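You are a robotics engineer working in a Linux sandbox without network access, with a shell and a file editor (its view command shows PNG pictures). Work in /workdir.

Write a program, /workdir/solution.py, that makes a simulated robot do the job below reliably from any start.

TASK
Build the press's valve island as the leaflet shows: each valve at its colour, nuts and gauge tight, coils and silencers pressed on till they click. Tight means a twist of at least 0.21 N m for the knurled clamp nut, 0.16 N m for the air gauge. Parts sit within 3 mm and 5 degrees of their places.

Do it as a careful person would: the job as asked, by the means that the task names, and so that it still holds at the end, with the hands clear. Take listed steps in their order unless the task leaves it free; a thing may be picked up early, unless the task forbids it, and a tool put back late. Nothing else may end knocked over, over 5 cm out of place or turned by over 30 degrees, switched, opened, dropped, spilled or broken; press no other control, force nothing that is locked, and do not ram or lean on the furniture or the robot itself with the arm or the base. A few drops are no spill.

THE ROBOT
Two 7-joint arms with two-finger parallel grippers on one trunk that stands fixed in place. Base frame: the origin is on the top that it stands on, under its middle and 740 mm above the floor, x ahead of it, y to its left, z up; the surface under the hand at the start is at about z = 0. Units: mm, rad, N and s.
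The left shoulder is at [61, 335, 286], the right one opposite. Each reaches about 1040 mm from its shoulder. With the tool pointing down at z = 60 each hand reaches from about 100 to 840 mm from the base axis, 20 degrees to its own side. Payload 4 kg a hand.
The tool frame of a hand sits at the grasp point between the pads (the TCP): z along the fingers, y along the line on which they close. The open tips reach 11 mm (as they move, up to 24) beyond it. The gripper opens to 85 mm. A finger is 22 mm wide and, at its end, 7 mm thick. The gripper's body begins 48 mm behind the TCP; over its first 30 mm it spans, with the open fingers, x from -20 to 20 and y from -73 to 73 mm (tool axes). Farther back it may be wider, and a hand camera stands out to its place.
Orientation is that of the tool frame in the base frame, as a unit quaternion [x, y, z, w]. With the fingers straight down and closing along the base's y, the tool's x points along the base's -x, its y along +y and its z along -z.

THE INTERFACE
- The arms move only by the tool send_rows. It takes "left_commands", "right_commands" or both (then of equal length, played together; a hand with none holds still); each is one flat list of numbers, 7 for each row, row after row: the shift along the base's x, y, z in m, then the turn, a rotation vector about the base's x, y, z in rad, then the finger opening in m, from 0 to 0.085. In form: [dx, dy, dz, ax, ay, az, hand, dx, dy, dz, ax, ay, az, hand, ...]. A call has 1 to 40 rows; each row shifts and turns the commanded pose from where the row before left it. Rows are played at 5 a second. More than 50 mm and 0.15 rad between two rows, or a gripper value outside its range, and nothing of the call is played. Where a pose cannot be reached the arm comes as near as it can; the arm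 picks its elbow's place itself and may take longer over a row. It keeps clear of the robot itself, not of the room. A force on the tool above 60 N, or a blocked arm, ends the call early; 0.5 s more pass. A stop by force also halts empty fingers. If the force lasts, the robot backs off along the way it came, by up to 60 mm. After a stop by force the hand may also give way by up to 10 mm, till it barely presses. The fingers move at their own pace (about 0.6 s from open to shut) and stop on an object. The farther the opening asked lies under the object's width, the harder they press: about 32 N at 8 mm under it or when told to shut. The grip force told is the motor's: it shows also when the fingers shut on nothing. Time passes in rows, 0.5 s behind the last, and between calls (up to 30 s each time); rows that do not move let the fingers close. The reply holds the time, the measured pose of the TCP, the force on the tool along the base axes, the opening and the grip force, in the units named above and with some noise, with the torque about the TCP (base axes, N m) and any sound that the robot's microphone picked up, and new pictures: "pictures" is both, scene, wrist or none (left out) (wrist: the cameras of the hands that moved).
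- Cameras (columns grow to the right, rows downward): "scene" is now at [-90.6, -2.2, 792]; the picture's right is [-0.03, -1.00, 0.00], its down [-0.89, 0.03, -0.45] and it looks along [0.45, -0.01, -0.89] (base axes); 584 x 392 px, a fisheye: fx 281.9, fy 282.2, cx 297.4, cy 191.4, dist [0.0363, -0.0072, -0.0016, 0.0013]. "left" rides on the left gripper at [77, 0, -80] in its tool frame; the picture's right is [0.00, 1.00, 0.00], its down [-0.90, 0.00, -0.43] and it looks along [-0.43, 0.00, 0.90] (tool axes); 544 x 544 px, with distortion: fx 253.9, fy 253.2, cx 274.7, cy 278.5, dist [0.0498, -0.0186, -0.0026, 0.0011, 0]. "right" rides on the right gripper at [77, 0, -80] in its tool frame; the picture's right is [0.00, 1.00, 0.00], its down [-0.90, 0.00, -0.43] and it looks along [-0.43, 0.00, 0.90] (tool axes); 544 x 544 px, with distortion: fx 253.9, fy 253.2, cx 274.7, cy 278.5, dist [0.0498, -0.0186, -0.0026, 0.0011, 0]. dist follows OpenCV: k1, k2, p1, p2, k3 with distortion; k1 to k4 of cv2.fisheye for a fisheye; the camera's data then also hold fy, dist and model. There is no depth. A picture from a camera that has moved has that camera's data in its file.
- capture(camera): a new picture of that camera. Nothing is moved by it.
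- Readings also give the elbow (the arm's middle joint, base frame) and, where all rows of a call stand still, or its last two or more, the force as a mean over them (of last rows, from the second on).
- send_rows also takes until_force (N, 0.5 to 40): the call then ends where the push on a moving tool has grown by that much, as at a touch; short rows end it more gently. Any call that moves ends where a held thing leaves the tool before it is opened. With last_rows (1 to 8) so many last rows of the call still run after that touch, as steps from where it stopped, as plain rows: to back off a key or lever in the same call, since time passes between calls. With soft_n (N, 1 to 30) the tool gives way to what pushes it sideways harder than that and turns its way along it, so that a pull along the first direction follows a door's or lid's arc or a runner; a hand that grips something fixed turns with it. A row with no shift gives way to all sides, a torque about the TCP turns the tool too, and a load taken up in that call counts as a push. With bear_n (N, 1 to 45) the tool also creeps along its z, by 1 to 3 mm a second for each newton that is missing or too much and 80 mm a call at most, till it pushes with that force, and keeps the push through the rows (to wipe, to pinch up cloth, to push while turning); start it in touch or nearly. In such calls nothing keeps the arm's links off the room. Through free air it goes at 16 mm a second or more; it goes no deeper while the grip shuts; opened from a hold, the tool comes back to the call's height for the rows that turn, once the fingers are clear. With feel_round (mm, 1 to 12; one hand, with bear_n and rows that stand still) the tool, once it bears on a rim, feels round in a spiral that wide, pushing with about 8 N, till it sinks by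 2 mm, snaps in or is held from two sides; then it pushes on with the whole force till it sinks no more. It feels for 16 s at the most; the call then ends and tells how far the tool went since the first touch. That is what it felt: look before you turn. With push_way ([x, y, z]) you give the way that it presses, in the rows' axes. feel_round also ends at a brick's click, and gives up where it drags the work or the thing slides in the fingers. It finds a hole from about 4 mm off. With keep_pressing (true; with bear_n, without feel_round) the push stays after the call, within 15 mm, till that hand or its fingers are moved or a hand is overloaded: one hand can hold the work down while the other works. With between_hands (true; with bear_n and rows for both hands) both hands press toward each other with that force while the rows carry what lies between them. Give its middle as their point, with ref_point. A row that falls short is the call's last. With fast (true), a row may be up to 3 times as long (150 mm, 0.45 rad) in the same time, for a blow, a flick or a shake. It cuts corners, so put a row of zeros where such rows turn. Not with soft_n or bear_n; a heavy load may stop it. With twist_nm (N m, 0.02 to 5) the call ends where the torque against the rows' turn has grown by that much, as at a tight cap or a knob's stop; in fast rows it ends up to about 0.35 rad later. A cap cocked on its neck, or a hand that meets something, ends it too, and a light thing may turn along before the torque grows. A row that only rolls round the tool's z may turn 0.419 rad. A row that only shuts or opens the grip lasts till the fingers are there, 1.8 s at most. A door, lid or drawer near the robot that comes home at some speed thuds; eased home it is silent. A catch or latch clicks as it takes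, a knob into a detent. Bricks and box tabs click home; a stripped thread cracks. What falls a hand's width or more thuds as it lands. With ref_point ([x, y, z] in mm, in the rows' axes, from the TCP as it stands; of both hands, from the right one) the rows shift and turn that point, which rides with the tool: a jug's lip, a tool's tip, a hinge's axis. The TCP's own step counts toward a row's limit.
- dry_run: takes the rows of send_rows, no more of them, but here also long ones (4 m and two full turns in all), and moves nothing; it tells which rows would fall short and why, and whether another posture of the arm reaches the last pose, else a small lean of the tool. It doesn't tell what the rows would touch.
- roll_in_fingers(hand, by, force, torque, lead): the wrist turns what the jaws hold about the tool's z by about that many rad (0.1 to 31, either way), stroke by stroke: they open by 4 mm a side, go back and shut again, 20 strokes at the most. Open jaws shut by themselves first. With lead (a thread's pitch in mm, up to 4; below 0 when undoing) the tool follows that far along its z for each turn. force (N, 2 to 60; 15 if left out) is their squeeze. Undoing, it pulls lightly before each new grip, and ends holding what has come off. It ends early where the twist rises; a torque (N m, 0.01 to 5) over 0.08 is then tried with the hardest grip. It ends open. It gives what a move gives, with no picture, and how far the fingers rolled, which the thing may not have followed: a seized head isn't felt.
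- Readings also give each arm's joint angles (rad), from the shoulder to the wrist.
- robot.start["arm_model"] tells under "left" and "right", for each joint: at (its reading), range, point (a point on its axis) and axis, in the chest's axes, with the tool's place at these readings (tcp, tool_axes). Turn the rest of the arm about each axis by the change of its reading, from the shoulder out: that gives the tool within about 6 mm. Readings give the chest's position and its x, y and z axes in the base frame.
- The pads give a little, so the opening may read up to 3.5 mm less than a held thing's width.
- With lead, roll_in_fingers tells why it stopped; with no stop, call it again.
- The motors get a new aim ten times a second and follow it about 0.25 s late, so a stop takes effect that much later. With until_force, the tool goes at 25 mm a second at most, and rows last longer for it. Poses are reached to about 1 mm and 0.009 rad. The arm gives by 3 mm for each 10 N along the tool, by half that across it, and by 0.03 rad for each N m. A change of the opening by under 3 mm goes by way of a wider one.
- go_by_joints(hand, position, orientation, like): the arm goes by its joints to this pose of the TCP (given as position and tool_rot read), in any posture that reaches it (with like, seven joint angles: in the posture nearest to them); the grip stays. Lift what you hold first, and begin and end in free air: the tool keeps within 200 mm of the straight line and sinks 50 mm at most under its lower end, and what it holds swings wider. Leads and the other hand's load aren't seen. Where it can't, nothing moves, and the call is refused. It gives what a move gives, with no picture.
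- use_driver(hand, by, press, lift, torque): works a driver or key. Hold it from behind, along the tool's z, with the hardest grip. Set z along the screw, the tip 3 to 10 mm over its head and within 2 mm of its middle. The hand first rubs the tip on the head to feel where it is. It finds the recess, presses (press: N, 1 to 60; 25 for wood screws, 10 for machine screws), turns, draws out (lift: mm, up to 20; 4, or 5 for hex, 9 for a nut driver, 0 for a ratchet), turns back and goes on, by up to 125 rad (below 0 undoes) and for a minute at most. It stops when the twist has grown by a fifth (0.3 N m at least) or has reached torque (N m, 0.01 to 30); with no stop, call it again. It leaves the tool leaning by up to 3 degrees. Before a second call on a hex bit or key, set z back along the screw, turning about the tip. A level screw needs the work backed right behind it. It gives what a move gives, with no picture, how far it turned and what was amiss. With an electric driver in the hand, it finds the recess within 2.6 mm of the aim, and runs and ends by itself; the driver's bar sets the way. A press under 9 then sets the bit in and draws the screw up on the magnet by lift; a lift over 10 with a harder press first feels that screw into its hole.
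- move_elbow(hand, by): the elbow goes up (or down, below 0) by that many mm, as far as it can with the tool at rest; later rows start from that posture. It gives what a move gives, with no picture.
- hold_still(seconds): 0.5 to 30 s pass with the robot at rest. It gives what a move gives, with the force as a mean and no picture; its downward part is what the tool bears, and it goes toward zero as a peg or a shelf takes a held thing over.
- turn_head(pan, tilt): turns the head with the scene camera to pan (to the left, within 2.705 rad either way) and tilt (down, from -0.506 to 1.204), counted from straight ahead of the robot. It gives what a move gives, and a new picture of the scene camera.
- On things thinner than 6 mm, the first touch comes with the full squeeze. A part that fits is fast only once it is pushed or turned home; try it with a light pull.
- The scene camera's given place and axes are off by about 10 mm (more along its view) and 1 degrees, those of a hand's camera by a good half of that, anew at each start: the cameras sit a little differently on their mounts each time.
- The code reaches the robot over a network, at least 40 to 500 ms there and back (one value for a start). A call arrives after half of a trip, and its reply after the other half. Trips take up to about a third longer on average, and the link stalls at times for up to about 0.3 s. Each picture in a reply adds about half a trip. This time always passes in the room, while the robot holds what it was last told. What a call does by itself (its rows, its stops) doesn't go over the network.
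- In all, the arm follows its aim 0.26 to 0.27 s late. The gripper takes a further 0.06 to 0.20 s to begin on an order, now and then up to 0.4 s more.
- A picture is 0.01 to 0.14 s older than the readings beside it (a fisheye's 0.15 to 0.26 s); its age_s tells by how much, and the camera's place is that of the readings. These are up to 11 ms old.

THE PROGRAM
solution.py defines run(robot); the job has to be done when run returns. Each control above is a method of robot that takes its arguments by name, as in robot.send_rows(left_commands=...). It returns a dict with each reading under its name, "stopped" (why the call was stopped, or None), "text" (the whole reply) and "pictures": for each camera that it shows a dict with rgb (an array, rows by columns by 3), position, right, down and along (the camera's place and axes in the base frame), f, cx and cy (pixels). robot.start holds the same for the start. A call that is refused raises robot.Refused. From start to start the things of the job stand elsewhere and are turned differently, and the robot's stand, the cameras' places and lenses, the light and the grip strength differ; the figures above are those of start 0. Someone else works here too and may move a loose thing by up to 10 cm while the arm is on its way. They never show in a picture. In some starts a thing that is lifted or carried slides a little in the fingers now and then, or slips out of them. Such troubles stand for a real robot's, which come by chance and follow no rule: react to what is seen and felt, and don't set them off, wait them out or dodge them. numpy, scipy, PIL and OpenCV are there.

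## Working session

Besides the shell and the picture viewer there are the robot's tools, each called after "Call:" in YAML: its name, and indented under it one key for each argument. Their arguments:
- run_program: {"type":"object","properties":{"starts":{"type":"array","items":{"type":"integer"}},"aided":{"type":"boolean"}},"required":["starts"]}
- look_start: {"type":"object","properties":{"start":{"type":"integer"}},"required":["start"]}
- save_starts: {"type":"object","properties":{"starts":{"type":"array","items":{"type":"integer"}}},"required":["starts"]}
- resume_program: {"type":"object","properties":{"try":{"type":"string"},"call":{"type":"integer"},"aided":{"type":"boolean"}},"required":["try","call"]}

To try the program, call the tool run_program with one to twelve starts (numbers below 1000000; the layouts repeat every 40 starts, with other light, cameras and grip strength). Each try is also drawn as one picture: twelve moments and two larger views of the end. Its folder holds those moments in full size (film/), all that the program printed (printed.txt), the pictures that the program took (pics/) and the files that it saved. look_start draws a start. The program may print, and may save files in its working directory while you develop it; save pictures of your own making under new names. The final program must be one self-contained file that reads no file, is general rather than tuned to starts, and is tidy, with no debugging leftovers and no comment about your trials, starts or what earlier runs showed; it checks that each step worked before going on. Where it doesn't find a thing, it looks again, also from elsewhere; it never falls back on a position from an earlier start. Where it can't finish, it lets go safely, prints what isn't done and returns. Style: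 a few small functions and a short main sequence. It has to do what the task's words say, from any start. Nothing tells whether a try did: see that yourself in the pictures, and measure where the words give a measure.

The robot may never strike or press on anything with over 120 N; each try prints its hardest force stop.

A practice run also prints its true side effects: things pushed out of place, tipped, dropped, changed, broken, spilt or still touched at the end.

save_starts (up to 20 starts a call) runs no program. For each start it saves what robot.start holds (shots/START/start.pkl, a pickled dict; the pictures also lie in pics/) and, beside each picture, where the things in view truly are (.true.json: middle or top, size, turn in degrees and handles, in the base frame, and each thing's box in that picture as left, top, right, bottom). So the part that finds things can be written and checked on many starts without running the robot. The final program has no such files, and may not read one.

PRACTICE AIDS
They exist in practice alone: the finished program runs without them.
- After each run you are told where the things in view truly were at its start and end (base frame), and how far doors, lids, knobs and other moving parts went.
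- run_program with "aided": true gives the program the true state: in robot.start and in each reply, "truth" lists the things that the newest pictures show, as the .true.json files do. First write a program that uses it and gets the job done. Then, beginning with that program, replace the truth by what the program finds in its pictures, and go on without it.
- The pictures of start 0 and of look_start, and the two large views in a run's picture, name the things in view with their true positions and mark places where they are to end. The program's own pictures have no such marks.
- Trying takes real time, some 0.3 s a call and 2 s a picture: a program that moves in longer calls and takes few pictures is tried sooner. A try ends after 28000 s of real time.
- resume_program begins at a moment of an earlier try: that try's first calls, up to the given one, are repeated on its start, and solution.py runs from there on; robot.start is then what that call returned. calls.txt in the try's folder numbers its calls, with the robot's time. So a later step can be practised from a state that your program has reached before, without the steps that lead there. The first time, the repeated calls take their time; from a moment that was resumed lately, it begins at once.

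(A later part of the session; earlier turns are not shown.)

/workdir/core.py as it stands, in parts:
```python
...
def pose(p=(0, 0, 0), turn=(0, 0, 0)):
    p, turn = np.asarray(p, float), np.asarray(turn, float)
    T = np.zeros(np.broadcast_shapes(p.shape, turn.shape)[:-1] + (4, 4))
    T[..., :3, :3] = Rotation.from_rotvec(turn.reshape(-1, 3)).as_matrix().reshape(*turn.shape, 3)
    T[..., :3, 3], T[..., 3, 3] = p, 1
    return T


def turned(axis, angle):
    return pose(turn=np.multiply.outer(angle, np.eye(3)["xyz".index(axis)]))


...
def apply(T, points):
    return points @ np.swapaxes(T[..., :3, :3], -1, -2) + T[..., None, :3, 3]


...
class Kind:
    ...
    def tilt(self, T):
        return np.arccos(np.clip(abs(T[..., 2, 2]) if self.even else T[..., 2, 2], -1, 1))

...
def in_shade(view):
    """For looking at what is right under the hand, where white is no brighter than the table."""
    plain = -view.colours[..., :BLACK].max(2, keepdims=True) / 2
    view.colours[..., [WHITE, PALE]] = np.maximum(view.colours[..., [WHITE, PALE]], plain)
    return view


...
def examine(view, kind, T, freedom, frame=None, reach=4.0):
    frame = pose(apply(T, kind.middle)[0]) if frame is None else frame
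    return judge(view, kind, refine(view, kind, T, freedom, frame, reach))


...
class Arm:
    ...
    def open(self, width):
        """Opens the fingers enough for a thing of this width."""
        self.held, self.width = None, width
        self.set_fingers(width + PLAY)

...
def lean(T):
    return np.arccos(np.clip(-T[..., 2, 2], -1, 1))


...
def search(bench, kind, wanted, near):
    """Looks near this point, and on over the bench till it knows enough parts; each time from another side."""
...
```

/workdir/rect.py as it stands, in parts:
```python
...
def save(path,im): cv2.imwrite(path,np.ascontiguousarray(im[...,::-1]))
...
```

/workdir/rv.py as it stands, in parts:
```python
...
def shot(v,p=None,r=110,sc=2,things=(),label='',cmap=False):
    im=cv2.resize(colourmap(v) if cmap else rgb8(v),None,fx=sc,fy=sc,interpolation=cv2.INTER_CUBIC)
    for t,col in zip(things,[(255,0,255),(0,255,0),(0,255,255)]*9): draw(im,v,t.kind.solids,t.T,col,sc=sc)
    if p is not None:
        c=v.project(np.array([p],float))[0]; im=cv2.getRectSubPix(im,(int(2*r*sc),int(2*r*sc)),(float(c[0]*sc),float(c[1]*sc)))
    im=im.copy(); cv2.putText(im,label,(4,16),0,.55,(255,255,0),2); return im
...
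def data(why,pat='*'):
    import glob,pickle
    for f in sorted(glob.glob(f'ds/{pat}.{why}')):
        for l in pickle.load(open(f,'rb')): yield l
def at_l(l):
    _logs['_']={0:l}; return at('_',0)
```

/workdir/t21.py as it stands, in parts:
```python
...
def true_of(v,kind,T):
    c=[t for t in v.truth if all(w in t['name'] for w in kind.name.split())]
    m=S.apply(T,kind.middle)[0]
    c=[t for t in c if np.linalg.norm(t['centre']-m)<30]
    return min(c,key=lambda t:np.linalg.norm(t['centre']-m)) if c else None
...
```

```bash
cd /workdir && cat src/z_dbg.py; cat rv.py brief.sh lg.sh pv.py t32.py t25.py ed.py
```

```text
# ================================================================ development only
import pickle as _pickle, time as _time, traceback as _tb, sys as _sys, base64 as _b64, zlib as _zlib
_TROUBLES, _SLOW, _DROP = 40, 900, None
_KINDS = {k.name: k for k in PARTS + [RACK]}
def _ser(t): return t and (t.kind.name, t.T, t.quality, t.gain, t.shown)
def _des(t): return t and Thing(_KINDS[t[0]], *t[1:])
def _state(b):
    return dict(manifold=b.manifold, leaflet=b.leaflet, rack=_ser(b.rack), loose=[_ser(t) for t in b.loose], fitted=[_ser(t) for t in b.fitted],
                arm=b.arms.index(b.arm), arms=[(a.mount, a.opening, a.width, _ser(a.held)) for a in b.arms])
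def _restore(b, d):
    b.manifold, b.leaflet, b.rack, b.arm = d['manifold'], d['leaflet'], _des(d['rack']), b.arms[d['arm']]
    b.loose, b.fitted = [_des(t) for t in d['loose']], [_des(t) for t in d['fitted']]
    for a, x in zip(b.arms, d['arms']): a.mount, a.opening, a.width, a.held = *x[:3], _des(x[3])
def _p(T):
    z = T[:3, 2]; return '(%.1f %.1f %.1f y%.0f t%.0f)' % (*T[:3, 3], np.degrees(np.arctan2(T[1, 0], T[0, 0])), np.degrees(np.arccos(min(abs(z[2]), 1))) * (1 if z[2] > 0 else -1))
class _Proxy:
    def __init__(s, robot, n=0):
        s._r, s.start, s.Refused, s._f, s.n, s.t0 = robot, robot.start, robot.Refused, open('log.pkl', 'wb'), n, _time.time()
        s._t, s.bench, s.t, s.events = open('log.txt', 'w'), None, robot.start['t'], []; s.tfit = s.t
    def put(s, d): _pickle.dump(d, s._f); s._f.flush()
    def say(s, *a): print(*a, file=s._t, flush=True)
    def __getattr__(s, name):
        def f(**kw):
            if s.t > s.tfit + _SLOW: raise RuntimeError('dev: step too slow')
            try: r = getattr(s._r, name)(**kw)
            except s.Refused as e:
                s.say('   REFUSED', name, str(e)[:100], np.round(kw.get('position', 0)).tolist(), np.round(kw.get('like', 0), 1).tolist()); raise
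            s.n += 1; s.t = r['t']; stack = [fr.name for fr in _tb.extract_stack()[:-1] if not fr.name.startswith(('_', '<')) and fr.name not in ('call', 'send', 'run', 'stay')][-4:]
            s.put(dict(call=name, kw=kw, r=r, n=s.n, stack=stack, state=_state(s.bench) if r.get('pictures') else None))
            h = kw.get('hand') or ('left' if 'left_commands' in kw else 'right')
            extra = [l[:110] for l in r['text'].split('\n') if l and not l.startswith(('t:', 'stopped', 'left_', 'right_', 'chest', 'head p', 'pictures', 'left joints', 'right joints', 'truth'))]
            opts = ' '.join('%s=%s' % (k[:5], v) for k, v in kw.items() if 'commands' not in k and k not in ('hand', 'position', 'orientation', 'like', 'pictures', 'push_way'))
            T = pose(r[h + '_position'], Rotation.from_quat(r[h + '_tool_rot']).as_rotvec())
            s.say('   #%d %.0fs %s %s n%d %s %s F%s g%.1f %s%s%s%s' % (s.n, r['t'], h[0], '.'.join(stack[-2:]), len(kw.get(h + '_commands', [])) // 7, opts, _p(T), np.round(r[h + '_force']).astype(int).tolist(), r[h + '_finger_gap'],
                  'q%s ' % np.round(r[h + '_joint angles'], 1).tolist() if name == 'go_by_joints' else '', (r['stopped'] or '')[-75:], extra or '', ' PIC' if r.get('pictures') else ''))
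            return r
        return f
def _hook(name, after, owner=None):
    old = getattr(owner, name) if owner else globals()[name]
    def _w(*a, **k):
        r = old(*a, **k); after(r, *a, **k); return r
    setattr(owner, name, _w) if owner else globals().__setitem__(name, _w)
def _install(p):
    _hook('choose_grasp', lambda r, b, seat: p.say(' plan', r[0].kind.name, _p(r[0].T), 'q%.2f' % r[0].quality, *((r[1].name, 'w', r[2], _p(r[3])) if r[1] else ['NO GRASP'])))
    _hook('observe', lambda r, b: p.say(' seen', '; '.join('%s %d,%d t%d q%.2f' % (t.kind.name.replace(' valve', 'V').split()[-1], *t.middle[:2], np.degrees(t.kind.tilt(t.T)), t.quality) for t in r)), Bench)
    _hook('follow_held', lambda r, b: p.say(' held', _p(r), 'q%.2f' % b.arm.held.quality, 'in hand', np.round(apply(b.arm.held.T, b.arm.held.kind.middle)[0], 1).tolist()))
    _hook('calibrate', lambda r, b, a: p.say(' cal', a.name, _p(b.manifold), a.mount.round(3).tolist()))
    _hook('read_labels', lambda r, b: p.say(' labels', [k.name for k in r]))
    def ex(r, view, kind, T, *a, **k):
        who = _sys._getframe(2).f_code.co_name
        if who in ('pick',): p.say(' exam', who, _p(r.T), 'q%.2f' % r.quality, 'moved', np.round(apply(r.T - T, kind.middle)[0], 1).tolist())
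    _hook('examine', ex)
    _hook('find_on_seat', lambda r, b, seat: p.say(' onseat', None if r is None else np.round(apply(r - seat.T, seat.kind.middle)[0], 1).tolist()))
    _hook('find_manifold', lambda r, b: 'truth' in p.start and p.turn_head(pan=2.6, tilt=-0.4))
    oldfit, oldinit, oldtry = fit, Bench.__init__, Bench.trying
    def _fit(b, seat, *a):
        p.say('FIT', len(b.fitted), seat.kind.name, 'call', p.n, 't %.0f' % p.t); p.put(dict(call='fit', n=p.n, r={}, state=_state(b)))
        p.tfit = p.t
        if len(b.fitted) >= _STOP: raise Failed('dev stop')
        return oldfit(b, seat, *a)
    def _init(b, r): oldinit(b, r); p.bench = b
    @contextmanager
    def _trying(b):
        with oldtry(b):
            try: yield
            except Failed as e:
                p.say('TROUBLE', type(e).__name__, e); p.events.append('%d:#%d %s' % (len(b.fitted), p.n, str(e)[:40]))
                if len(p.events) > _TROUBLES: raise RuntimeError('dev: too many troubles')
                raise
    globals()['fit'], Bench.__init__, Bench.trying = _fit, _init, _trying
    rng, dropped, oldline = np.random.default_rng(int(abs(p.start['left_position'][0]) * 10)), set(), line_up
    def _line_up(b, seat):
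        step = len(b.fitted); a = b.arm
        if _DROP and step not in dropped and step >= _DROP[0] and rng.random() < _DROP[1]:
            at = apply(b.manifold, np.r_[rng.uniform(-1, 1, 2) * (75, 230), 0])[0]
            T = pose(at - a.T[:3, 3] * (1, 1, 0) + (0, 0, 0)) @ a.T
            T = pose(T[:3, 3]) @ YAWS @ pose(-T[:3, 3]) @ T
            try: goal = b.easiest(T, a.skin(), b.relief(), [a])[1]
            except Failed: return oldline(b, seat)
            dropped.add(step); b.travel(goal); a.open(a.width); p.say('DROP at', np.round(at - b.manifold[:3, 3]).tolist())
            raise Lost('dev drop', a.T[:3, 3])
        dropped.add(step)
        return oldline(b, seat)
    globals()['line_up'] = _line_up
    if _RESUME:
        def _ready(b):
            _restore(b, _RESUME); return seats_on(b.manifold, [VALVES[c] for c in (BLUE, RED, GREEN, YELLOW)])[len(b.fitted) + (len(b.fitted) > 12):]
        globals()['get_ready'] = _ready
_run = run
def run(robot):
    p = _Proxy(robot, _RESUME['n'] if _RESUME else 0); _install(p)
    try: _run(p)
    except Exception: print(_tb.format_exc()[-400:] if 'dev:' not in _tb.format_exc() else _tb.format_exc()[-40:]); p.say(_tb.format_exc())
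    print(len(p.bench.fitted), 'fitted', p.events[:12]); print('sim %.0f s, real %.0f s, cpu %.0f s, calls %d' % (p.t, _time.time() - p.t0, _time.process_time(), p.n))
"review pictures of a run: python3 rv.py RUN cols n n n ... (call numbers)"
import core as S, numpy as np, sys, cv2
from dev import *
from scipy.spatial.transform import Rotation
np.set_printoptions(suppress=True,linewidth=200,precision=1)
KINDS={k.name:k for k in S.PARTS+[S.RACK]}
def des(t): return t and S.Thing(KINDS[t[0]],*t[1:])
_logs={}
def entry(run,n):
    if run not in _logs: _logs[run]={l['n']:l for l in read(run) if l['call']!='fit'}
    return _logs[run][n]
def at(run,n):
    "bench and view at picture call n"
    l=entry(run,n); d=l['state']; b=fakebench(S); r=l['r']
    b.manifold,b.leaflet,b.rack,b.arm=d['manifold'],d['leaflet'],des(d['rack']),b.arms[d['arm']]
    b.loose,b.fitted=[des(t) for t in d['loose']],[des(t) for t in d['fitted']]
    for a,x in zip(b.arms,d['arms']): a.mount,a.opening,a.width,a.held=*x[:3],des(x[3]); a.note(r)
    a=b.arm; v=S.read_colours(S.View(r['pictures'][a.name],a.T,a.gap,a.mount),b.manifold,b.fixtures); v.truth=r.get('truth') or []
    b.look=lambda: v
    return b,v
def shot(v,p=None,r=110,sc=2,things=(),label='',cmap=False):
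    im=cv2.resize(colourmap(v) if cmap else rgb8(v),None,fx=sc,fy=sc,interpolation=cv2.INTER_CUBIC)
    for t,col in zip(things,[(255,0,255),(0,255,0),(0,255,255)]*9): draw(im,v,t.kind.solids,t.T,col,sc=sc)
    if p is not None:
        c=v.project(np.array([p],float))[0]; im=cv2.getRectSubPix(im,(int(2*r*sc),int(2*r*sc)),(float(c[0]*sc),float(c[1]*sc)))
    im=im.copy(); cv2.putText(im,label,(4,16),0,.55,(255,255,0),2); return im
if __name__=='__main__':
    run=sys.argv[1]; ims=[]
    for n in map(int,sys.argv[3:]):
        b,v=at(run,n); a=b.arm; near=sorted(v.truth,key=lambda t:np.linalg.norm(t['centre']-a.T[:3,3]))[:1]
        print(n,[(t['name'],t['centre'],t['yaw'],t['tilt']) for t in near])
        ims.append(shot(v,S.apply(a.T,np.array([0,0,25.]))[0],things=[S.Thing(a.held.kind,a.T@a.held.T)] if a.held else [],label=str(n)))
    save('pics/m.png',mont(ims,int(sys.argv[2])))
def data(why,pat='*'):
    import glob,pickle
    for f in sorted(glob.glob(f'ds/{pat}.{why}')):
        for l in pickle.load(open(f,'rb')): yield l
def at_l(l):
    _logs['_']={0:l}; return at('_',0)
# brief.sh RUN STEP [lines] : plans and troubles only
awk -v k="$2" '/^FIT/{on=($2==k)} on' runs/$1/log.txt | grep "^FIT\|TROUBLE\|^ plan\|^ held\|DROP\|nudge.shift\|onseat\|^ exam\|push_home\|heard" | sed "s/the commanded pose now lies on the row's line, as far along as the tool got/TOUCH/; s/throttle //; s/clamp //; s/air //" | awk '/^ plan/{p=$0;next} {if(p)print p; p=""; print}' | cut -c1-${4:-140} | head -${3:-40}
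# usage: lg.sh RUN FITSTEP [maxlines] [width] [from-pattern] : condensed log of one step
awk -v k="$2" '/^FIT/{on=($2==k)} on' runs/$1/log.txt | grep -A9999 "${5:-FIT}" | grep -v "travel.swing.*\] $\|settle.shift.* g[0-9.]* $\|set_fingers\|look.look\|let_go.shift" | sed "s/the commanded pose now lies on the row's line, as far along as the tool got/TOUCH/; s/gain, or is held from two sides; the commanded pose is now the measured one//; s/tool went since the first touch//; s/the twist at the wrist rose to the//; s/; the commanded pose is now the measured one//; s/force=15 torqu=0.3 lead=1.25//" | cut -c1-${4:-200} | head -${3:-40}
"pv.py RUN from to cols [r] : all pictures between calls, around the named/nearest thing"
from rv import *
run,a,z,cols=sys.argv[1],*map(int,sys.argv[2:5]); r=int(sys.argv[5]) if len(sys.argv)>5 else 90; word=sys.argv[6] if len(sys.argv)>6 else ''; ims=[]
for l in read(run):
    if l['call']=='fit' or not a<=l['n']<=z or not l['r'].get('pictures'): continue
    b,v=at_l(l); arm=b.arm; p=S.apply(arm.T,np.array([0,0,20.]))[0]
    near=sorted([t for t in v.truth if word in t['name']],key=lambda t:np.linalg.norm(t['centre']-p))[:1]
    print(l['n'],l['stack'][-3],[(t['name'],t['centre'],t['yaw'],t['tilt']) for t in near])
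    th=[S.Thing(arm.held.kind,arm.T@arm.held.T)] if arm.held else [t for t in b.loose if near and np.linalg.norm(t.middle-near[0]['centre'])<30]
    ims.append(shot(v,np.array(near[0]['centre'],float) if near and word else p,r=r,sc=1560/cols/2/r,things=th,label=str(l['n'])))
save('pics/m.png',mont(ims[:20],cols))
"pick check against truth"
from rv import *
from t21 import true_of
import collections
R=collections.defaultdict(list)
for l in data('pick'):
    b,v=at_l(l); a=b.arm
    t=min(b.loose,key=lambda t:np.linalg.norm(t.middle-S.apply(a.T,np.array([0,0,15.]))[0])); k=t.kind
    if len(sys.argv)>1 and sys.argv[1] not in k.name: continue
    tr=true_of(v,k,t.T); e=S.examine(S.in_shade(v),k,t.T,S.ON_TABLE/2,reach=7)
    x=a.T[:3,0]*(1,1,0); x/=np.linalg.norm(x)
    gone=tr is None or np.linalg.norm(tr['centre']-t.middle)>6
    if gone or e.quality<0.55: print(l['run'],l['n'],k.name,'GONE' if gone else '','q%.2f'%e.quality,'moved %.1f'%k.apart(e.T,t.T)[0],'lean %.0f'%np.degrees(S.lean(a.T)),'tilt %.0f'%np.degrees(k.tilt(t.T)),tr and tr['tilt'])
    if not gone and k.tilt(t.T)<.1: R[k.name.split()[-1]].append(((t.middle-tr['centre'])@x,(e.middle-tr['centre'])@x,e.quality))
np.set_printoptions(precision=2)
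for k,r in R.items(): r=np.array(r); print(k,len(r),'mean',r.mean(0),'sd',r.std(0),'max',abs(r).max(0))
"recognition over all observe pictures: t25.py PATTERN"
from rv import *
import glob,collections
from multiprocessing import Pool
def one(run):
    out=[]; cnt=collections.Counter(); rack=None; last=None
    L=[l for l in read(run) if l['call']!='fit' and l['r'].get('pictures') and 'observe' in l['stack']]
    for l in L:
        b,v=at(run,l['n'])
        key=(b.arm.T[:3,3]/20).round().tolist()
        if key==last or l['n']>MAXN: continue
        last=key
        b.loose=[]; b.rack=b.rack or rack; F=b.observe(); rack=b.rack; TR=[t for t in v.truth if t['name']!='leaflet']
        plan=S.Plan(v,v.free); hit=[]
        for t in F:
            m=min(TR,key=lambda u:np.linalg.norm(np.array(u['centre'])-t.middle)) if TR else None
            d=np.linalg.norm(m['centre']-t.middle) if m else 999
            tl=m and (min(m['tilt'],180-m['tilt']) if t.kind.even else m['tilt'])
            ok=m and all(w in m['name'] for w in t.kind.name.split()) and d<10 and abs(np.degrees(t.kind.tilt(t.T))-tl)<30
            if ok: hit.append(m); cnt['ok']+=1
            elif len(v.truth)<16 or d<15: cnt['false']+=1; out.append('%s #%d FALSE %s %s t%.0f q%.2f near %s %.0f t%s dist %.0f'%(run[4:],l['n'],t.kind.name,t.middle.round(),np.degrees(t.kind.tilt(t.T)),t.quality,m and m['name'],d,m and m['tilt'],np.linalg.norm(t.middle-v.T[:3,3])))
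        for m in TR:
            c=np.array(m['centre'],float); ring=c+S.level_grid((-30,0,30),(-30,0,30),0)
            if not any(m is h for h in hit) and c[2]<32 and not b.over_manifold(c) and plan.covers(ring).all() and any(k.name in m['name'] for k in S.PARTS):
                cnt['miss']+=1; out.append('%s #%d MISS %s %s t%d dist %.0f'%(run[4:],l['n'],m['name'],c,m['tilt'],np.linalg.norm(c-v.T[:3,3])))
    return out,cnt
MAXN=int(sys.argv[2]) if len(sys.argv)>2 else 9999
if __name__=='__main__':
  tot=collections.Counter()
  for out,c in Pool(2).imap(one,sorted(p.split('/')[1] for p in glob.glob('runs/'+sys.argv[1]))): tot+=c; print('\n'.join(out))
  print(tot)
def sub(p,*pairs):
    s=open(p).read()
    for a,b in pairs:
        assert s.count(a)==1,(p,a,s.count(a)); s=s.replace(a,b)
    open(p,'w').write(s)
def cut(p,start,end,new):
    s=open(p).read(); i=s.index(start); j=s.index(end,i+len(start)); open(p,'w').write(s[:i]+new+s[j:])
```

```bash
cd /workdir && grep -n "^FIT" runs/019_start29/log.txt | tail -5; awk '/#49[0-9] /{on=1} /#545 /{on=0} on' runs/019_start29/log.txt | cut -c1-170 | grep -v "settle.shift\|travel.swing" | head -70; python3 pv.py 019_start29 495 540 4 70 nut
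```

```text
534:FIT 6 red valve call 367 t 1227
560:FIT 7 green valve call 385 t 1268
586:FIT 8 yellow valve call 403 t 1321
669:FIT 9 clamp bar call 461 t 1489
696:FIT 10 clamp nut call 480 t 1530
   #490 1568s r look.look n2  (551.4 -170.6 27.2 y105 t-0) F[1, 0, 0] g38.6  PIC
 exam pick (551.9 -170.6 0.1 y0 t0) q0.96 moved [0.1, -0.1, 0.0]
   #491 1570s r grip.set_fingers n3  (551.4 -170.7 27.0 y105 t-0) F[1, 0, 1] g27.6 
   #492 1571s r rise.shift n5  (551.9 -170.5 152.3 y105 t-0) F[0, 0, 0] g27.6 
   #494 1576s r open.set_fingers n3  (200.7 59.7 152.0 y-165 t-0) F[0, 1, 0] g37.6 ['heard: thud']
DROP at [-74.0, 9.0, 0.0]
TROUBLE Lost dev drop
   #495 1578s r open.set_fingers n3  (200.7 59.7 152.0 y-165 t-0) F[0, 0, 0] g85.3 
   #497 1581s r look.look n2  (270.3 150.1 161.3 y180 t-0) F[0, -1, -1] g85.1  PIC
   #498 1582s r look.look n2  (270.3 150.1 161.2 y180 t-0) F[1, 0, 0] g85.1  PIC
   #500 1594s r look.look n2  (251.8 149.3 160.9 y0 t-0) F[0, -1, 0] g85.1  PIC
 onseat None
TROUBLE Failed it does not sit right
   #502 1597s r look.look n2  (165.7 50.0 260.0 y15 t-0) F[0, 1, 1] g85.1  PIC
 seen coil 205,-185 t0 q1.00; nut 198,83 t0 q1.00; silencer 331,-118 t0 q0.64
 plan clamp nut (198.1 83.5 0.1 y0 t0) q1.00 right w 28 (198.1 83.5 27.5 y0 t-0)
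   #503 1604s r open.set_fingers n3  (165.8 50.0 260.0 y15 t-0) F[0, 1, 0] g38.5 
   #505 1607s r look.look n2  (197.8 83.2 149.3 y0 t-0) F[-1, 0, 0] g38.5  PIC
 seen nut 198,83 t0 q0.92
 plan clamp nut (198.3 83.7 0.1 y0 t0) q0.92 right w 28 (198.3 83.7 27.5 y0 t-0)
   #507 1617s r look.look n2  (197.7 83.8 27.3 y0 t-0) F[1, 0, 1] g38.5  PIC
 exam pick (198.3 83.7 0.1 y0 t0) q0.00 moved [-0.1, -0.0, 0.0]
TROUBLE Blocked it has been moved
   #508 1619s r rise.shift n5  (198.8 83.3 148.7 y0 t-0) F[1, 0, 0] g38.5 
 plan clamp nut (198.3 83.7 0.1 y0 t0) q0.92 right w 28 (198.3 83.7 27.5 y180 t-0)
   #510 1631s r look.look n2  (198.2 83.7 149.2 y-180 t-0) F[0, -1, 0] g38.5  PIC
 seen nut 197,83 t0 q0.99
 plan clamp nut (197.3 83.9 0.1 y0 t0) q0.99 right w 28 (197.3 83.9 27.5 y180 t-0)
   #512 1642s r look.look n2  (198.5 83.5 26.9 y180 t-0) F[0, 0, 0] g38.5  PIC
 exam pick (195.5 84.0 0.1 y0 t0) q0.51 moved [-1.7, 0.1, 0.0]
   #514 1645s r grip.set_fingers n3  (195.3 84.5 27.8 y-180 t-0) F[-1, 0, 0] g27.9 
   #515 1647s r rise.shift n5  (195.0 83.7 152.5 y-180 t-0) F[0, 0, -1] g27.9 
   #517 1650s r look.look n2  (260.9 149.4 153.0 y-180 t-0) F[0, 0, 0] g27.9  PIC
 held (257.7 149.5 126.1 y0 t13) q0.74 in hand [1.5, 0.0, 20.1]
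   #519 1654s r look.look n2  (258.5 150.8 152.2 y165 t-13) F[0, 0, 0] g27.9  PIC
 held (261.4 150.0 125.3 y-15 t0) q0.77 in hand [1.6, 0.0, 20.1]
   #522 1659s r push_home.shift n13 until=4 (258.3 151.3 123.4 y165 t-13) F[0, 0, -1] g27.9 the commanded pose now lies on the row's line, as far along as the tool got
   #523 1668s r insert.push_home n3 bear_=8 feel_=3 (267.5 148.1 109.7 y165 t-14) F[1, 0, 1] g27.0 gain, or is held from two sides; the commanded pose is now the measured
   #524 1669s r look.look n2  (267.5 148.1 109.7 y165 t-14) F[1, 0, 1] g27.0  PIC
 held (270.7 147.1 82.8 y-15 t1) q0.03 in hand [1.6, 0.0, 20.1]
   #525 1671s r rise.shift n2  (267.3 147.6 151.8 y165 t-14) F[-1, -1, -1] g27.0 
   #527 1672s r look.look n2  (258.8 151.4 152.4 y165 t-13) F[0, -1, -1] g27.0  PIC
 held (261.8 150.6 125.5 y-15 t0) q0.02 in hand [1.5, 0.0, 20.1]
   #529 1678s r push_home.shift n13 until=4 (258.7 151.0 115.6 y165 t-13) F[2, -1, 1] g27.0 the commanded pose now lies on the row's line, as far along as the tool got
   #530 1679s r look.look n2  (258.7 151.0 115.5 y165 t-13) F[2, -1, 1] g27.0  PIC
 held (261.7 150.2 88.6 y-15 t0) q0.03 in hand [1.5, 0.0, 20.1]
   #531 1681s r open.set_fingers n3  (257.6 151.7 115.9 y165 t-13) F[0, 0, -1] g38.5 
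   #532 1682s r let_go.shift n2  (254.2 152.4 130.4 y165 t-13) F[0, -1, 0] g38.5 
   #533 1683s r rise.shift n1  (254.7 151.2 150.2 y165 t-13) F[0, 1, 1] g38.5 
   #534 1684s r let_go.shift n2  (250.9 152.3 165.9 y165 t-13) F[1, 0, -1] g38.5 
   #535 1685s r look.look n2  (251.1 152.0 165.4 y165 t-13) F[0, -1, 0] g38.5  PIC
   #536 1687s r open.set_fingers n3  (251.1 152.1 165.4 y165 t-13) F[-1, 0, 0] g85.2 
   #538 1690s r look.look n2  (270.4 149.7 161.1 y180 t-0) F[0, 0, 0] g85.2  PIC
   #540 1702s r look.look n2  (252.1 150.0 160.7 y0 t-0) F[1, 0, 0] g85.2  PIC
 onseat None
TROUBLE Failed it does not sit right
 plan clamp nut (458.0 -319.7 0.1 y0 t0) q0.71 right w 28 (458.0 -319.7 27.5 y0 t-0)
   #541 1705s r open.set_fingers n3  (251.3 150.4 160.8 y-0 t-0) F[-1, 1, -1] g38.5 
   #543 1710s r look.look n2  (458.1 -319.7 149.3 y-0 t-0) F[1, 0, 0] g38.5  PIC
 seen silencer 400,-199 t89 q0.76
 plan clamp nut (458.0 -319.7 0.1 y0 t0) q0.36 right w 28 (458.0 -319.7 27.5 y0 t-0)
   #544 1713s r open.set_fingers n3  (458.1 -319.7 149.3 y-0 t-0) F[0, -1, 0] g84.9 
497 find_on_seat [('knurled clamp nut', [198.0, 84.0, 7.0], 33.0, 180)]
498 find_on_seat [('knurled clamp nut', [198.0, 84.0, 7.0], 33.0, 180)]
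500 find_on_seat [('knurled clamp nut', [198.0, 84.0, 7.0], 33.0, 180)]
502 observe [('knurled clamp nut', [198.0, 84.0, 7.0], 33.0, 180)]
505 observe [('knurled clamp nut', [198.0, 84.0, 7.0], 33.0, 180)]
507 pick []
510 observe [('knurled clamp nut', [198.0, 84.0, 7.0], 33.0, 180)]
512 pick [('knurled clamp nut', [198.0, 84.0, 7.0], 33.0, 180)]
517 follow_held [('knurled clamp nut', [263.0, 150.0, 132.0], 34.0, 180)]
519 follow_held [('knurled clamp nut', [265.0, 149.0, 133.0], 20.0, 167)]
524 follow_held [('knurled clamp nut', [276.0, 146.0, 93.0], 42.0, 131)]
527 follow_held [('knurled clamp nut', [267.0, 149.0, 136.0], 42.0, 130)]
530 follow_held [('knurled clamp nut', [267.0, 149.0, 99.0], 42.0, 130)]
535 find_on_seat [('knurled clamp nut', [267.0, 149.0, 98.0], 43.0, 131)]
538 find_on_seat [('knurled clamp nut', [267.0, 149.0, 98.0], 43.0, 131)]
540 find_on_seat [('knurled clamp nut', [267.0, 149.0, 98.0], 43.0, 131)]
```

View /workdir/pics/m.png

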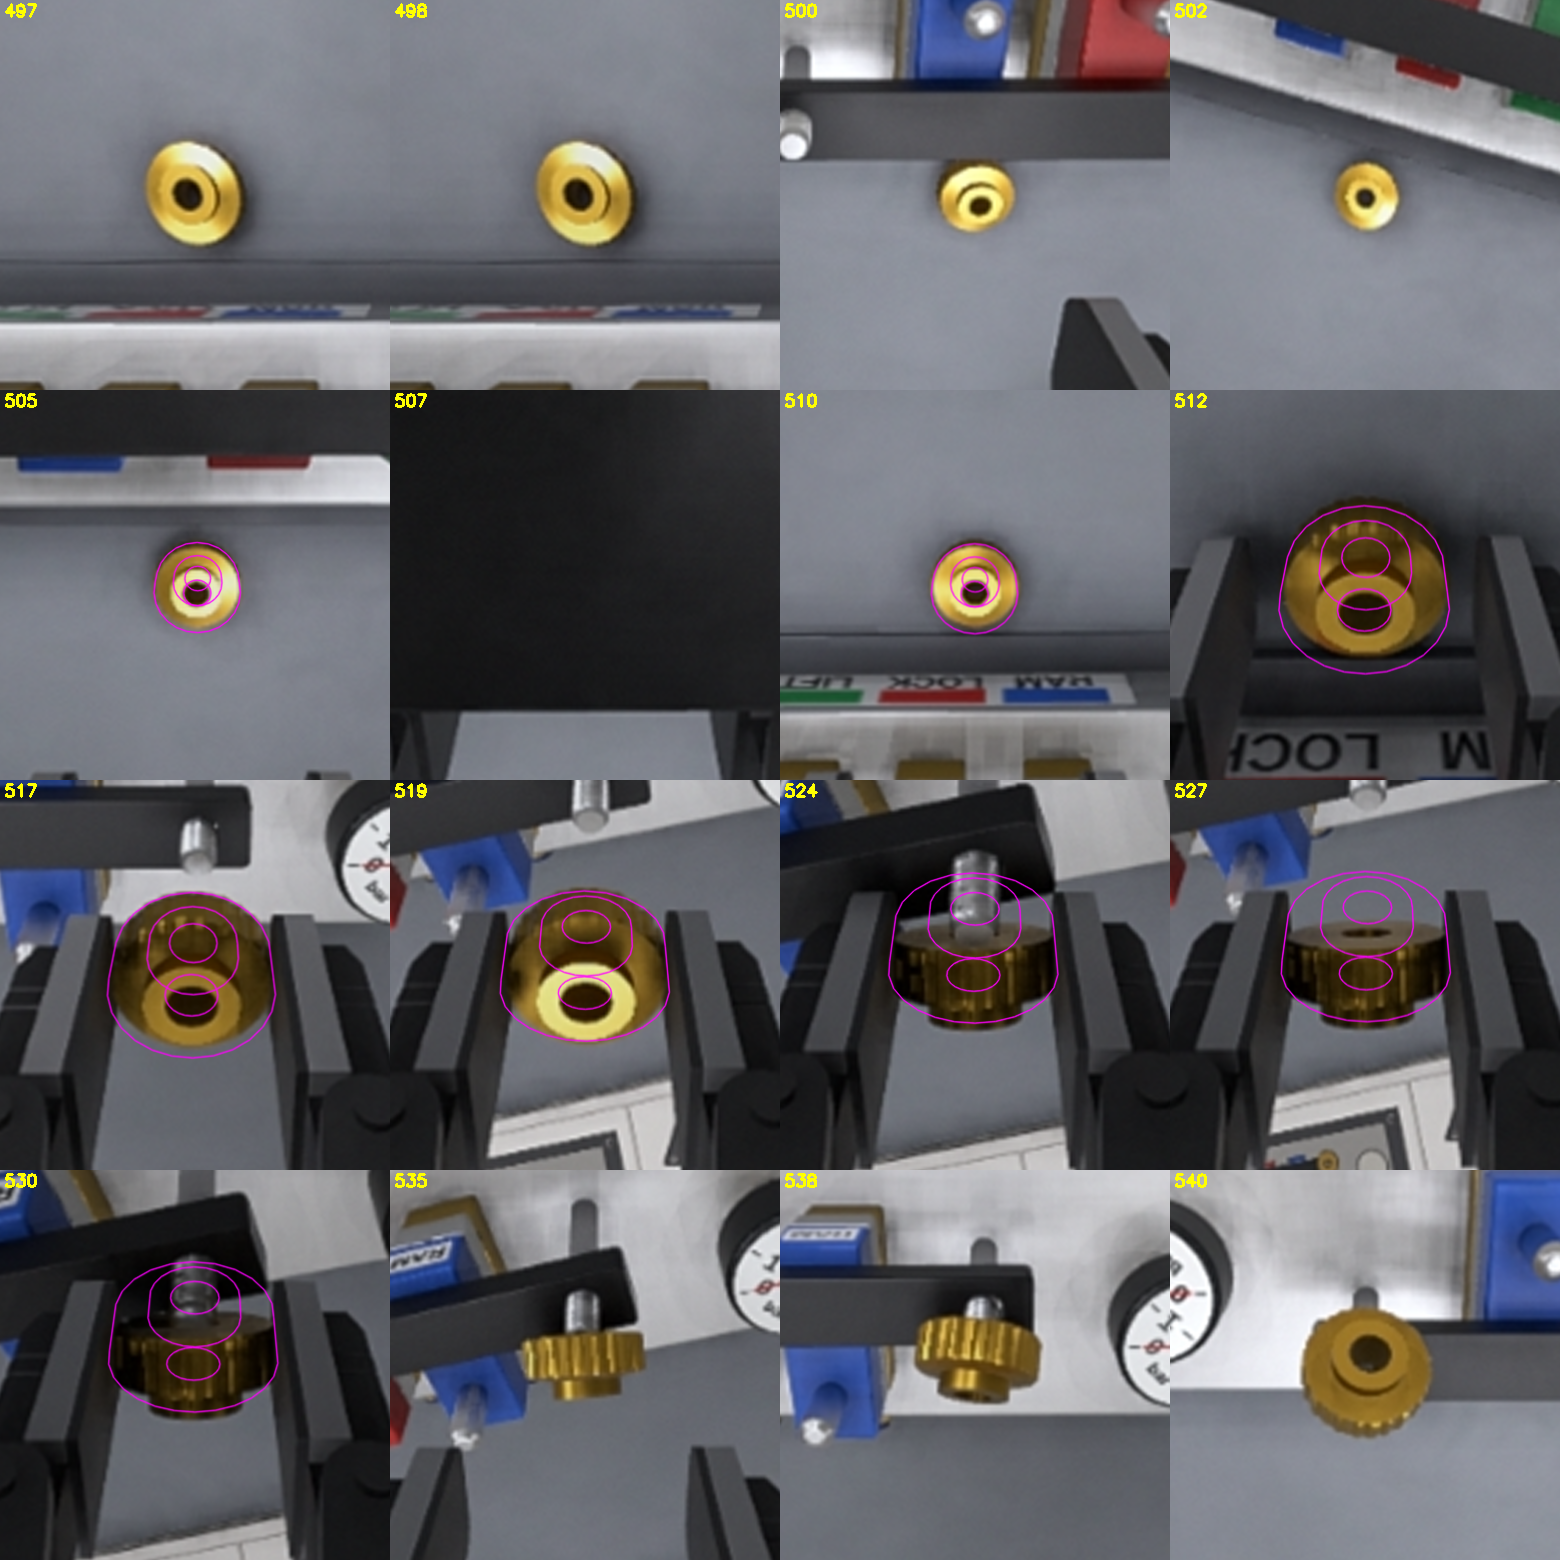

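```bash
cd /workdir && cat mk.py && python3 mk.py '019*' >/dev/null 2>&1; cat > t35.py <<'E'
"flip check at pick pictures"
from rv import *
from t21 import true_of
import collections
R=collections.defaultdict(list)
for l in data('pick'):
    b,v=at_l(l); a=b.arm
    t=min(b.loose,key=lambda t:np.linalg.norm(t.middle-S.apply(a.T,np.array([0,0,15.]))[0])); k=t.kind
    if k.folds!=24: continue
    v=S.in_shade(v)
    tr=true_of(v,k,t.T); e=S.examine(v,k,t.T,S.ON_TABLE/2,reach=7)
    flip=S.pose(k.middle)@S.turned('x',np.pi)@S.pose(-k.middle)
    f=S.examine(v,k,t.T@flip,S.ON_TABLE/2,reach=7)
    R[k.name].append((e.quality,f.quality))
    if f.quality>e.quality-0.1 : print(l['run'],l['n'],k.name,'q%.2f flip %.2f'%(e.quality,f.quality),'gain %.0f %.0f'%(e.gain,f.gain),'lean %.0f'%np.degrees(S.lean(a.T)),'tilt %.0f'%np.degrees(k.tilt(t.T)),tr and tr['tilt'])
np.set_printoptions(precision=2)
for k,r in R.items(): r=np.array(r); print(k,len(r),'mean',r.mean(0),'sd',r.std(0))
E
python3 t35.py
```

```text
"compact data set of pictures by purpose: mk.py PATTERN -> ds/<run>.pkl"
from dev import *
import glob,os
os.makedirs('ds',exist_ok=True)
for run in sorted(p.split('/')[1] for p in glob.glob('runs/'+sys.argv[1])):
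    fresh=False; out=[]; step=None
    for l in read(run):
        if l['call']=='fit': step=len(l['state']['fitted']); continue
        if 'grip' in l['stack']: fresh=True
        if l['r'].get('pictures') and l['state'] and step is not None:
            why=[s for s in l['stack'] if s in ('follow_held','pick','find_on_seat','observe')]
            if why:
                l['why'],l['step'],l['fresh'],l['run']=why[-1],step,fresh and why[-1]=='follow_held',run; out.append(l)
                if why[-1]=='follow_held': fresh=False
    for why in ('follow_held','pick','find_on_seat'): pickle.dump([l for l in out if l['why']==why],open(f'ds/{run}.{why}','wb'))
017_start17 458 silencer q0.64 flip 0.70 gain 298 266 lean 45 tilt 90 90
017_start2 477 coil q0.66 flip 0.91 gain 288 577 lean 47 tilt 90 90
017_start2 520 coil q0.59 flip 0.68 gain 599 845 lean 60 tilt 90 90
017_start2 584 coil q0.88 flip 0.90 gain 821 787 lean 30 tilt 90 89
018_start10 246 clamp nut q0.00 flip 0.00 gain -1109 -1089 lean 0 tilt 0 None
018_start7 54 air gauge q0.03 flip 0.00 gain -627 -1566 lean 0 tilt 0 None
019_start1 537 coil q0.81 flip 0.83 gain 593 561 lean 34 tilt 90 90
019_start27 1064 coil q0.71 flip 0.64 gain 617 420 lean 30 tilt 90 90
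019_start27 1090 coil q0.95 flip 0.94 gain 886 693 lean 45 tilt 90 90
019_start29 507 clamp nut q0.00 flip 0.00 gain -1151 -1097 lean 0 tilt 0 None
019_start29 512 clamp nut q0.51 flip 0.96 gain 358 892 lean 0 tilt 0 180
air gauge 50 mean [0.86 0.05] sd [0.18 0.07]
clamp nut 50 mean [0.93 0.74] sd [0.2  0.15]
coil 95 mean [0.86 0.53] sd [0.08 0.12]
silencer 33 mean [0.63 0.21] sd [0.05 0.13]
```

```bash
cd /workdir && cat > t36.py <<'E'
from rv import *
ims=[]
for run,n in [('017_start17',458),('017_start2',477),('017_start2',520),('017_start2',584),('019_start1',537),('019_start27',1064),('019_start27',1090),('019_start29',512)]:
    l=[l for l in data('pick',run) if l['n']==n][0]; b,v=at_l(l); a=b.arm
    t=min(b.loose,key=lambda t:np.linalg.norm(t.middle-S.apply(a.T,np.array([0,0,15.]))[0])); k=t.kind
    v=S.in_shade(v); e=S.examine(v,k,t.T,S.ON_TABLE/2,reach=7)
    flip=S.pose(k.middle)@S.turned('x',np.pi)@S.pose(-k.middle)
    f=S.examine(v,k,t.T@flip,S.ON_TABLE/2,reach=7)
    ims.append(shot(v,t.middle,r=65,sc=3,things=[e,f],label='%d %.2f %.2f'%(n,e.quality,f.quality)))
save('pics/m.png',mont(ims,4))
E
python3 t36.py
```

```text
(no output)
```

View /workdir/pics/m.png

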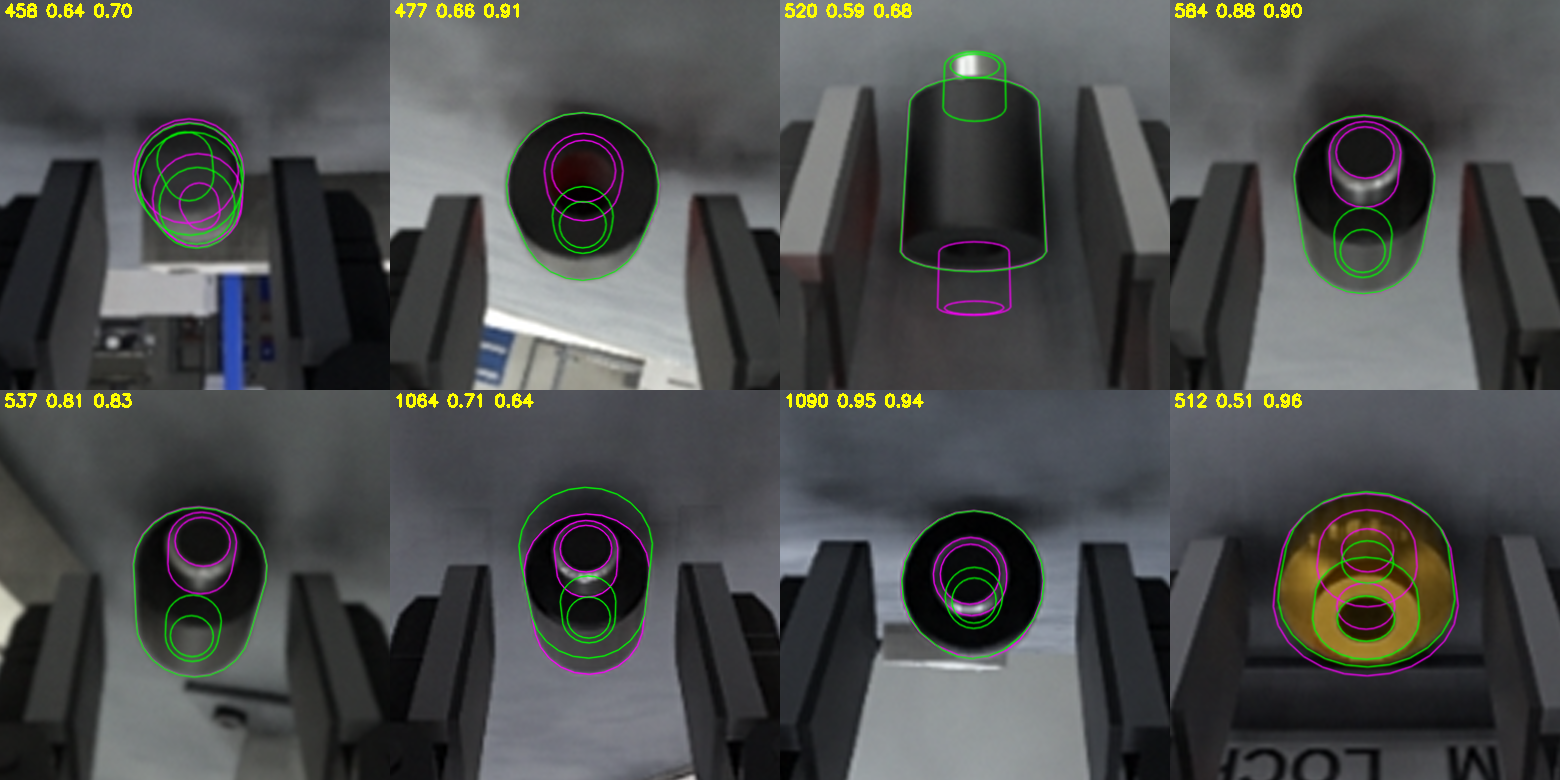

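```bash
cd /workdir && cat > t37.py <<'E'
import glob,re,collections,numpy as np
R=collections.defaultdict(list)
for f in sorted(glob.glob('runs/01[89]*/log.txt')):
    kind=None; prev=[]
    for l in open(f):
        if l.startswith('FIT'): kind=l.split(' call')[0].split()[-1]
        if l.startswith(' held'):
            q=float(re.search(r' q([\d.]+)',l)[1]); ctx='seat' if any('push_home' in p for p in prev[-3:]) and not any('rise' in p for p in prev[-3:]) else 'air'
            R[kind,ctx].append(q)
            if q<0.4: print(f[5:16],kind,ctx,prev[-1].split()[0],l.strip())
        if l.startswith('   #'): prev.append(l)
for k,r in sorted(R.items()): print(k,len(r),np.percentile(r,(0,5,50)).round(2))
E
python3 t37.py | cut -c1-130 | tail -70
```

```text
018_start14 coil air #356 held (288.7 109.6 125.1 y0 t0) q0.08 in hand [-0.5, -0.0, 21.9]
018_start14 coil seat #360 held (288.1 108.9 68.4 y-1 t5) q0.03 in hand [-0.5, -0.0, 21.9]
018_start14 coil air #363 held (289.8 109.4 124.7 y0 t0) q0.08 in hand [-0.5, -0.0, 21.9]
018_start14 coil seat #371 held (287.1 109.2 69.0 y-0 t4) q0.07 in hand [-0.5, -0.0, 21.9]
018_start14 coil air #374 held (288.5 109.7 124.4 y-0 t0) q0.05 in hand [-0.5, -0.0, 21.9]
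018_start14 coil seat #383 held (288.2 109.7 68.8 y-1 t4) q0.05 in hand [-0.5, -0.0, 21.9]
018_start14 coil air #385 held (288.9 108.1 125.6 y-1 t4) q0.10 in hand [-0.5, -0.0, 21.9]
018_start7/ nut air #317 held (261.1 -100.5 125.0 y90 t0) q0.39 in hand [0.2, -0.0, 19.6]
019_start29 nut seat #524 held (270.7 147.1 82.8 y-15 t1) q0.03 in hand [1.6, 0.0, 20.1]
019_start29 nut air #527 held (261.8 150.6 125.5 y-15 t0) q0.02 in hand [1.5, 0.0, 20.1]
019_start29 nut seat #530 held (261.7 150.2 88.6 y-15 t0) q0.03 in hand [1.5, 0.0, 20.1]
('bar', 'air') 15 [0.79 0.82 0.86]
('bar', 'seat') 14 [0.75 0.78 0.84]
('coil', 'air') 77 [0.05 0.58 0.92]
('coil', 'seat') 6 [0.03 0.04 0.44]
('gauge', 'air') 27 [0.67 0.72 0.96]
('gauge', 'seat') 23 [0.82 0.83 0.97]
('nut', 'air') 47 [0.02 0.75 0.94]
('nut', 'seat') 28 [0.03 0.31 0.99]
('plate', 'air') 144 [0.67 0.89 1.  ]
('plate', 'seat') 88 [0.6  0.81 0.96]
('silencer', 'air') 21 [0.53 0.55 0.71]
('valve', 'air') 84 [0.69 0.83 0.9 ]
('valve', 'seat') 64 [0.69 0.79 0.9 ]
```

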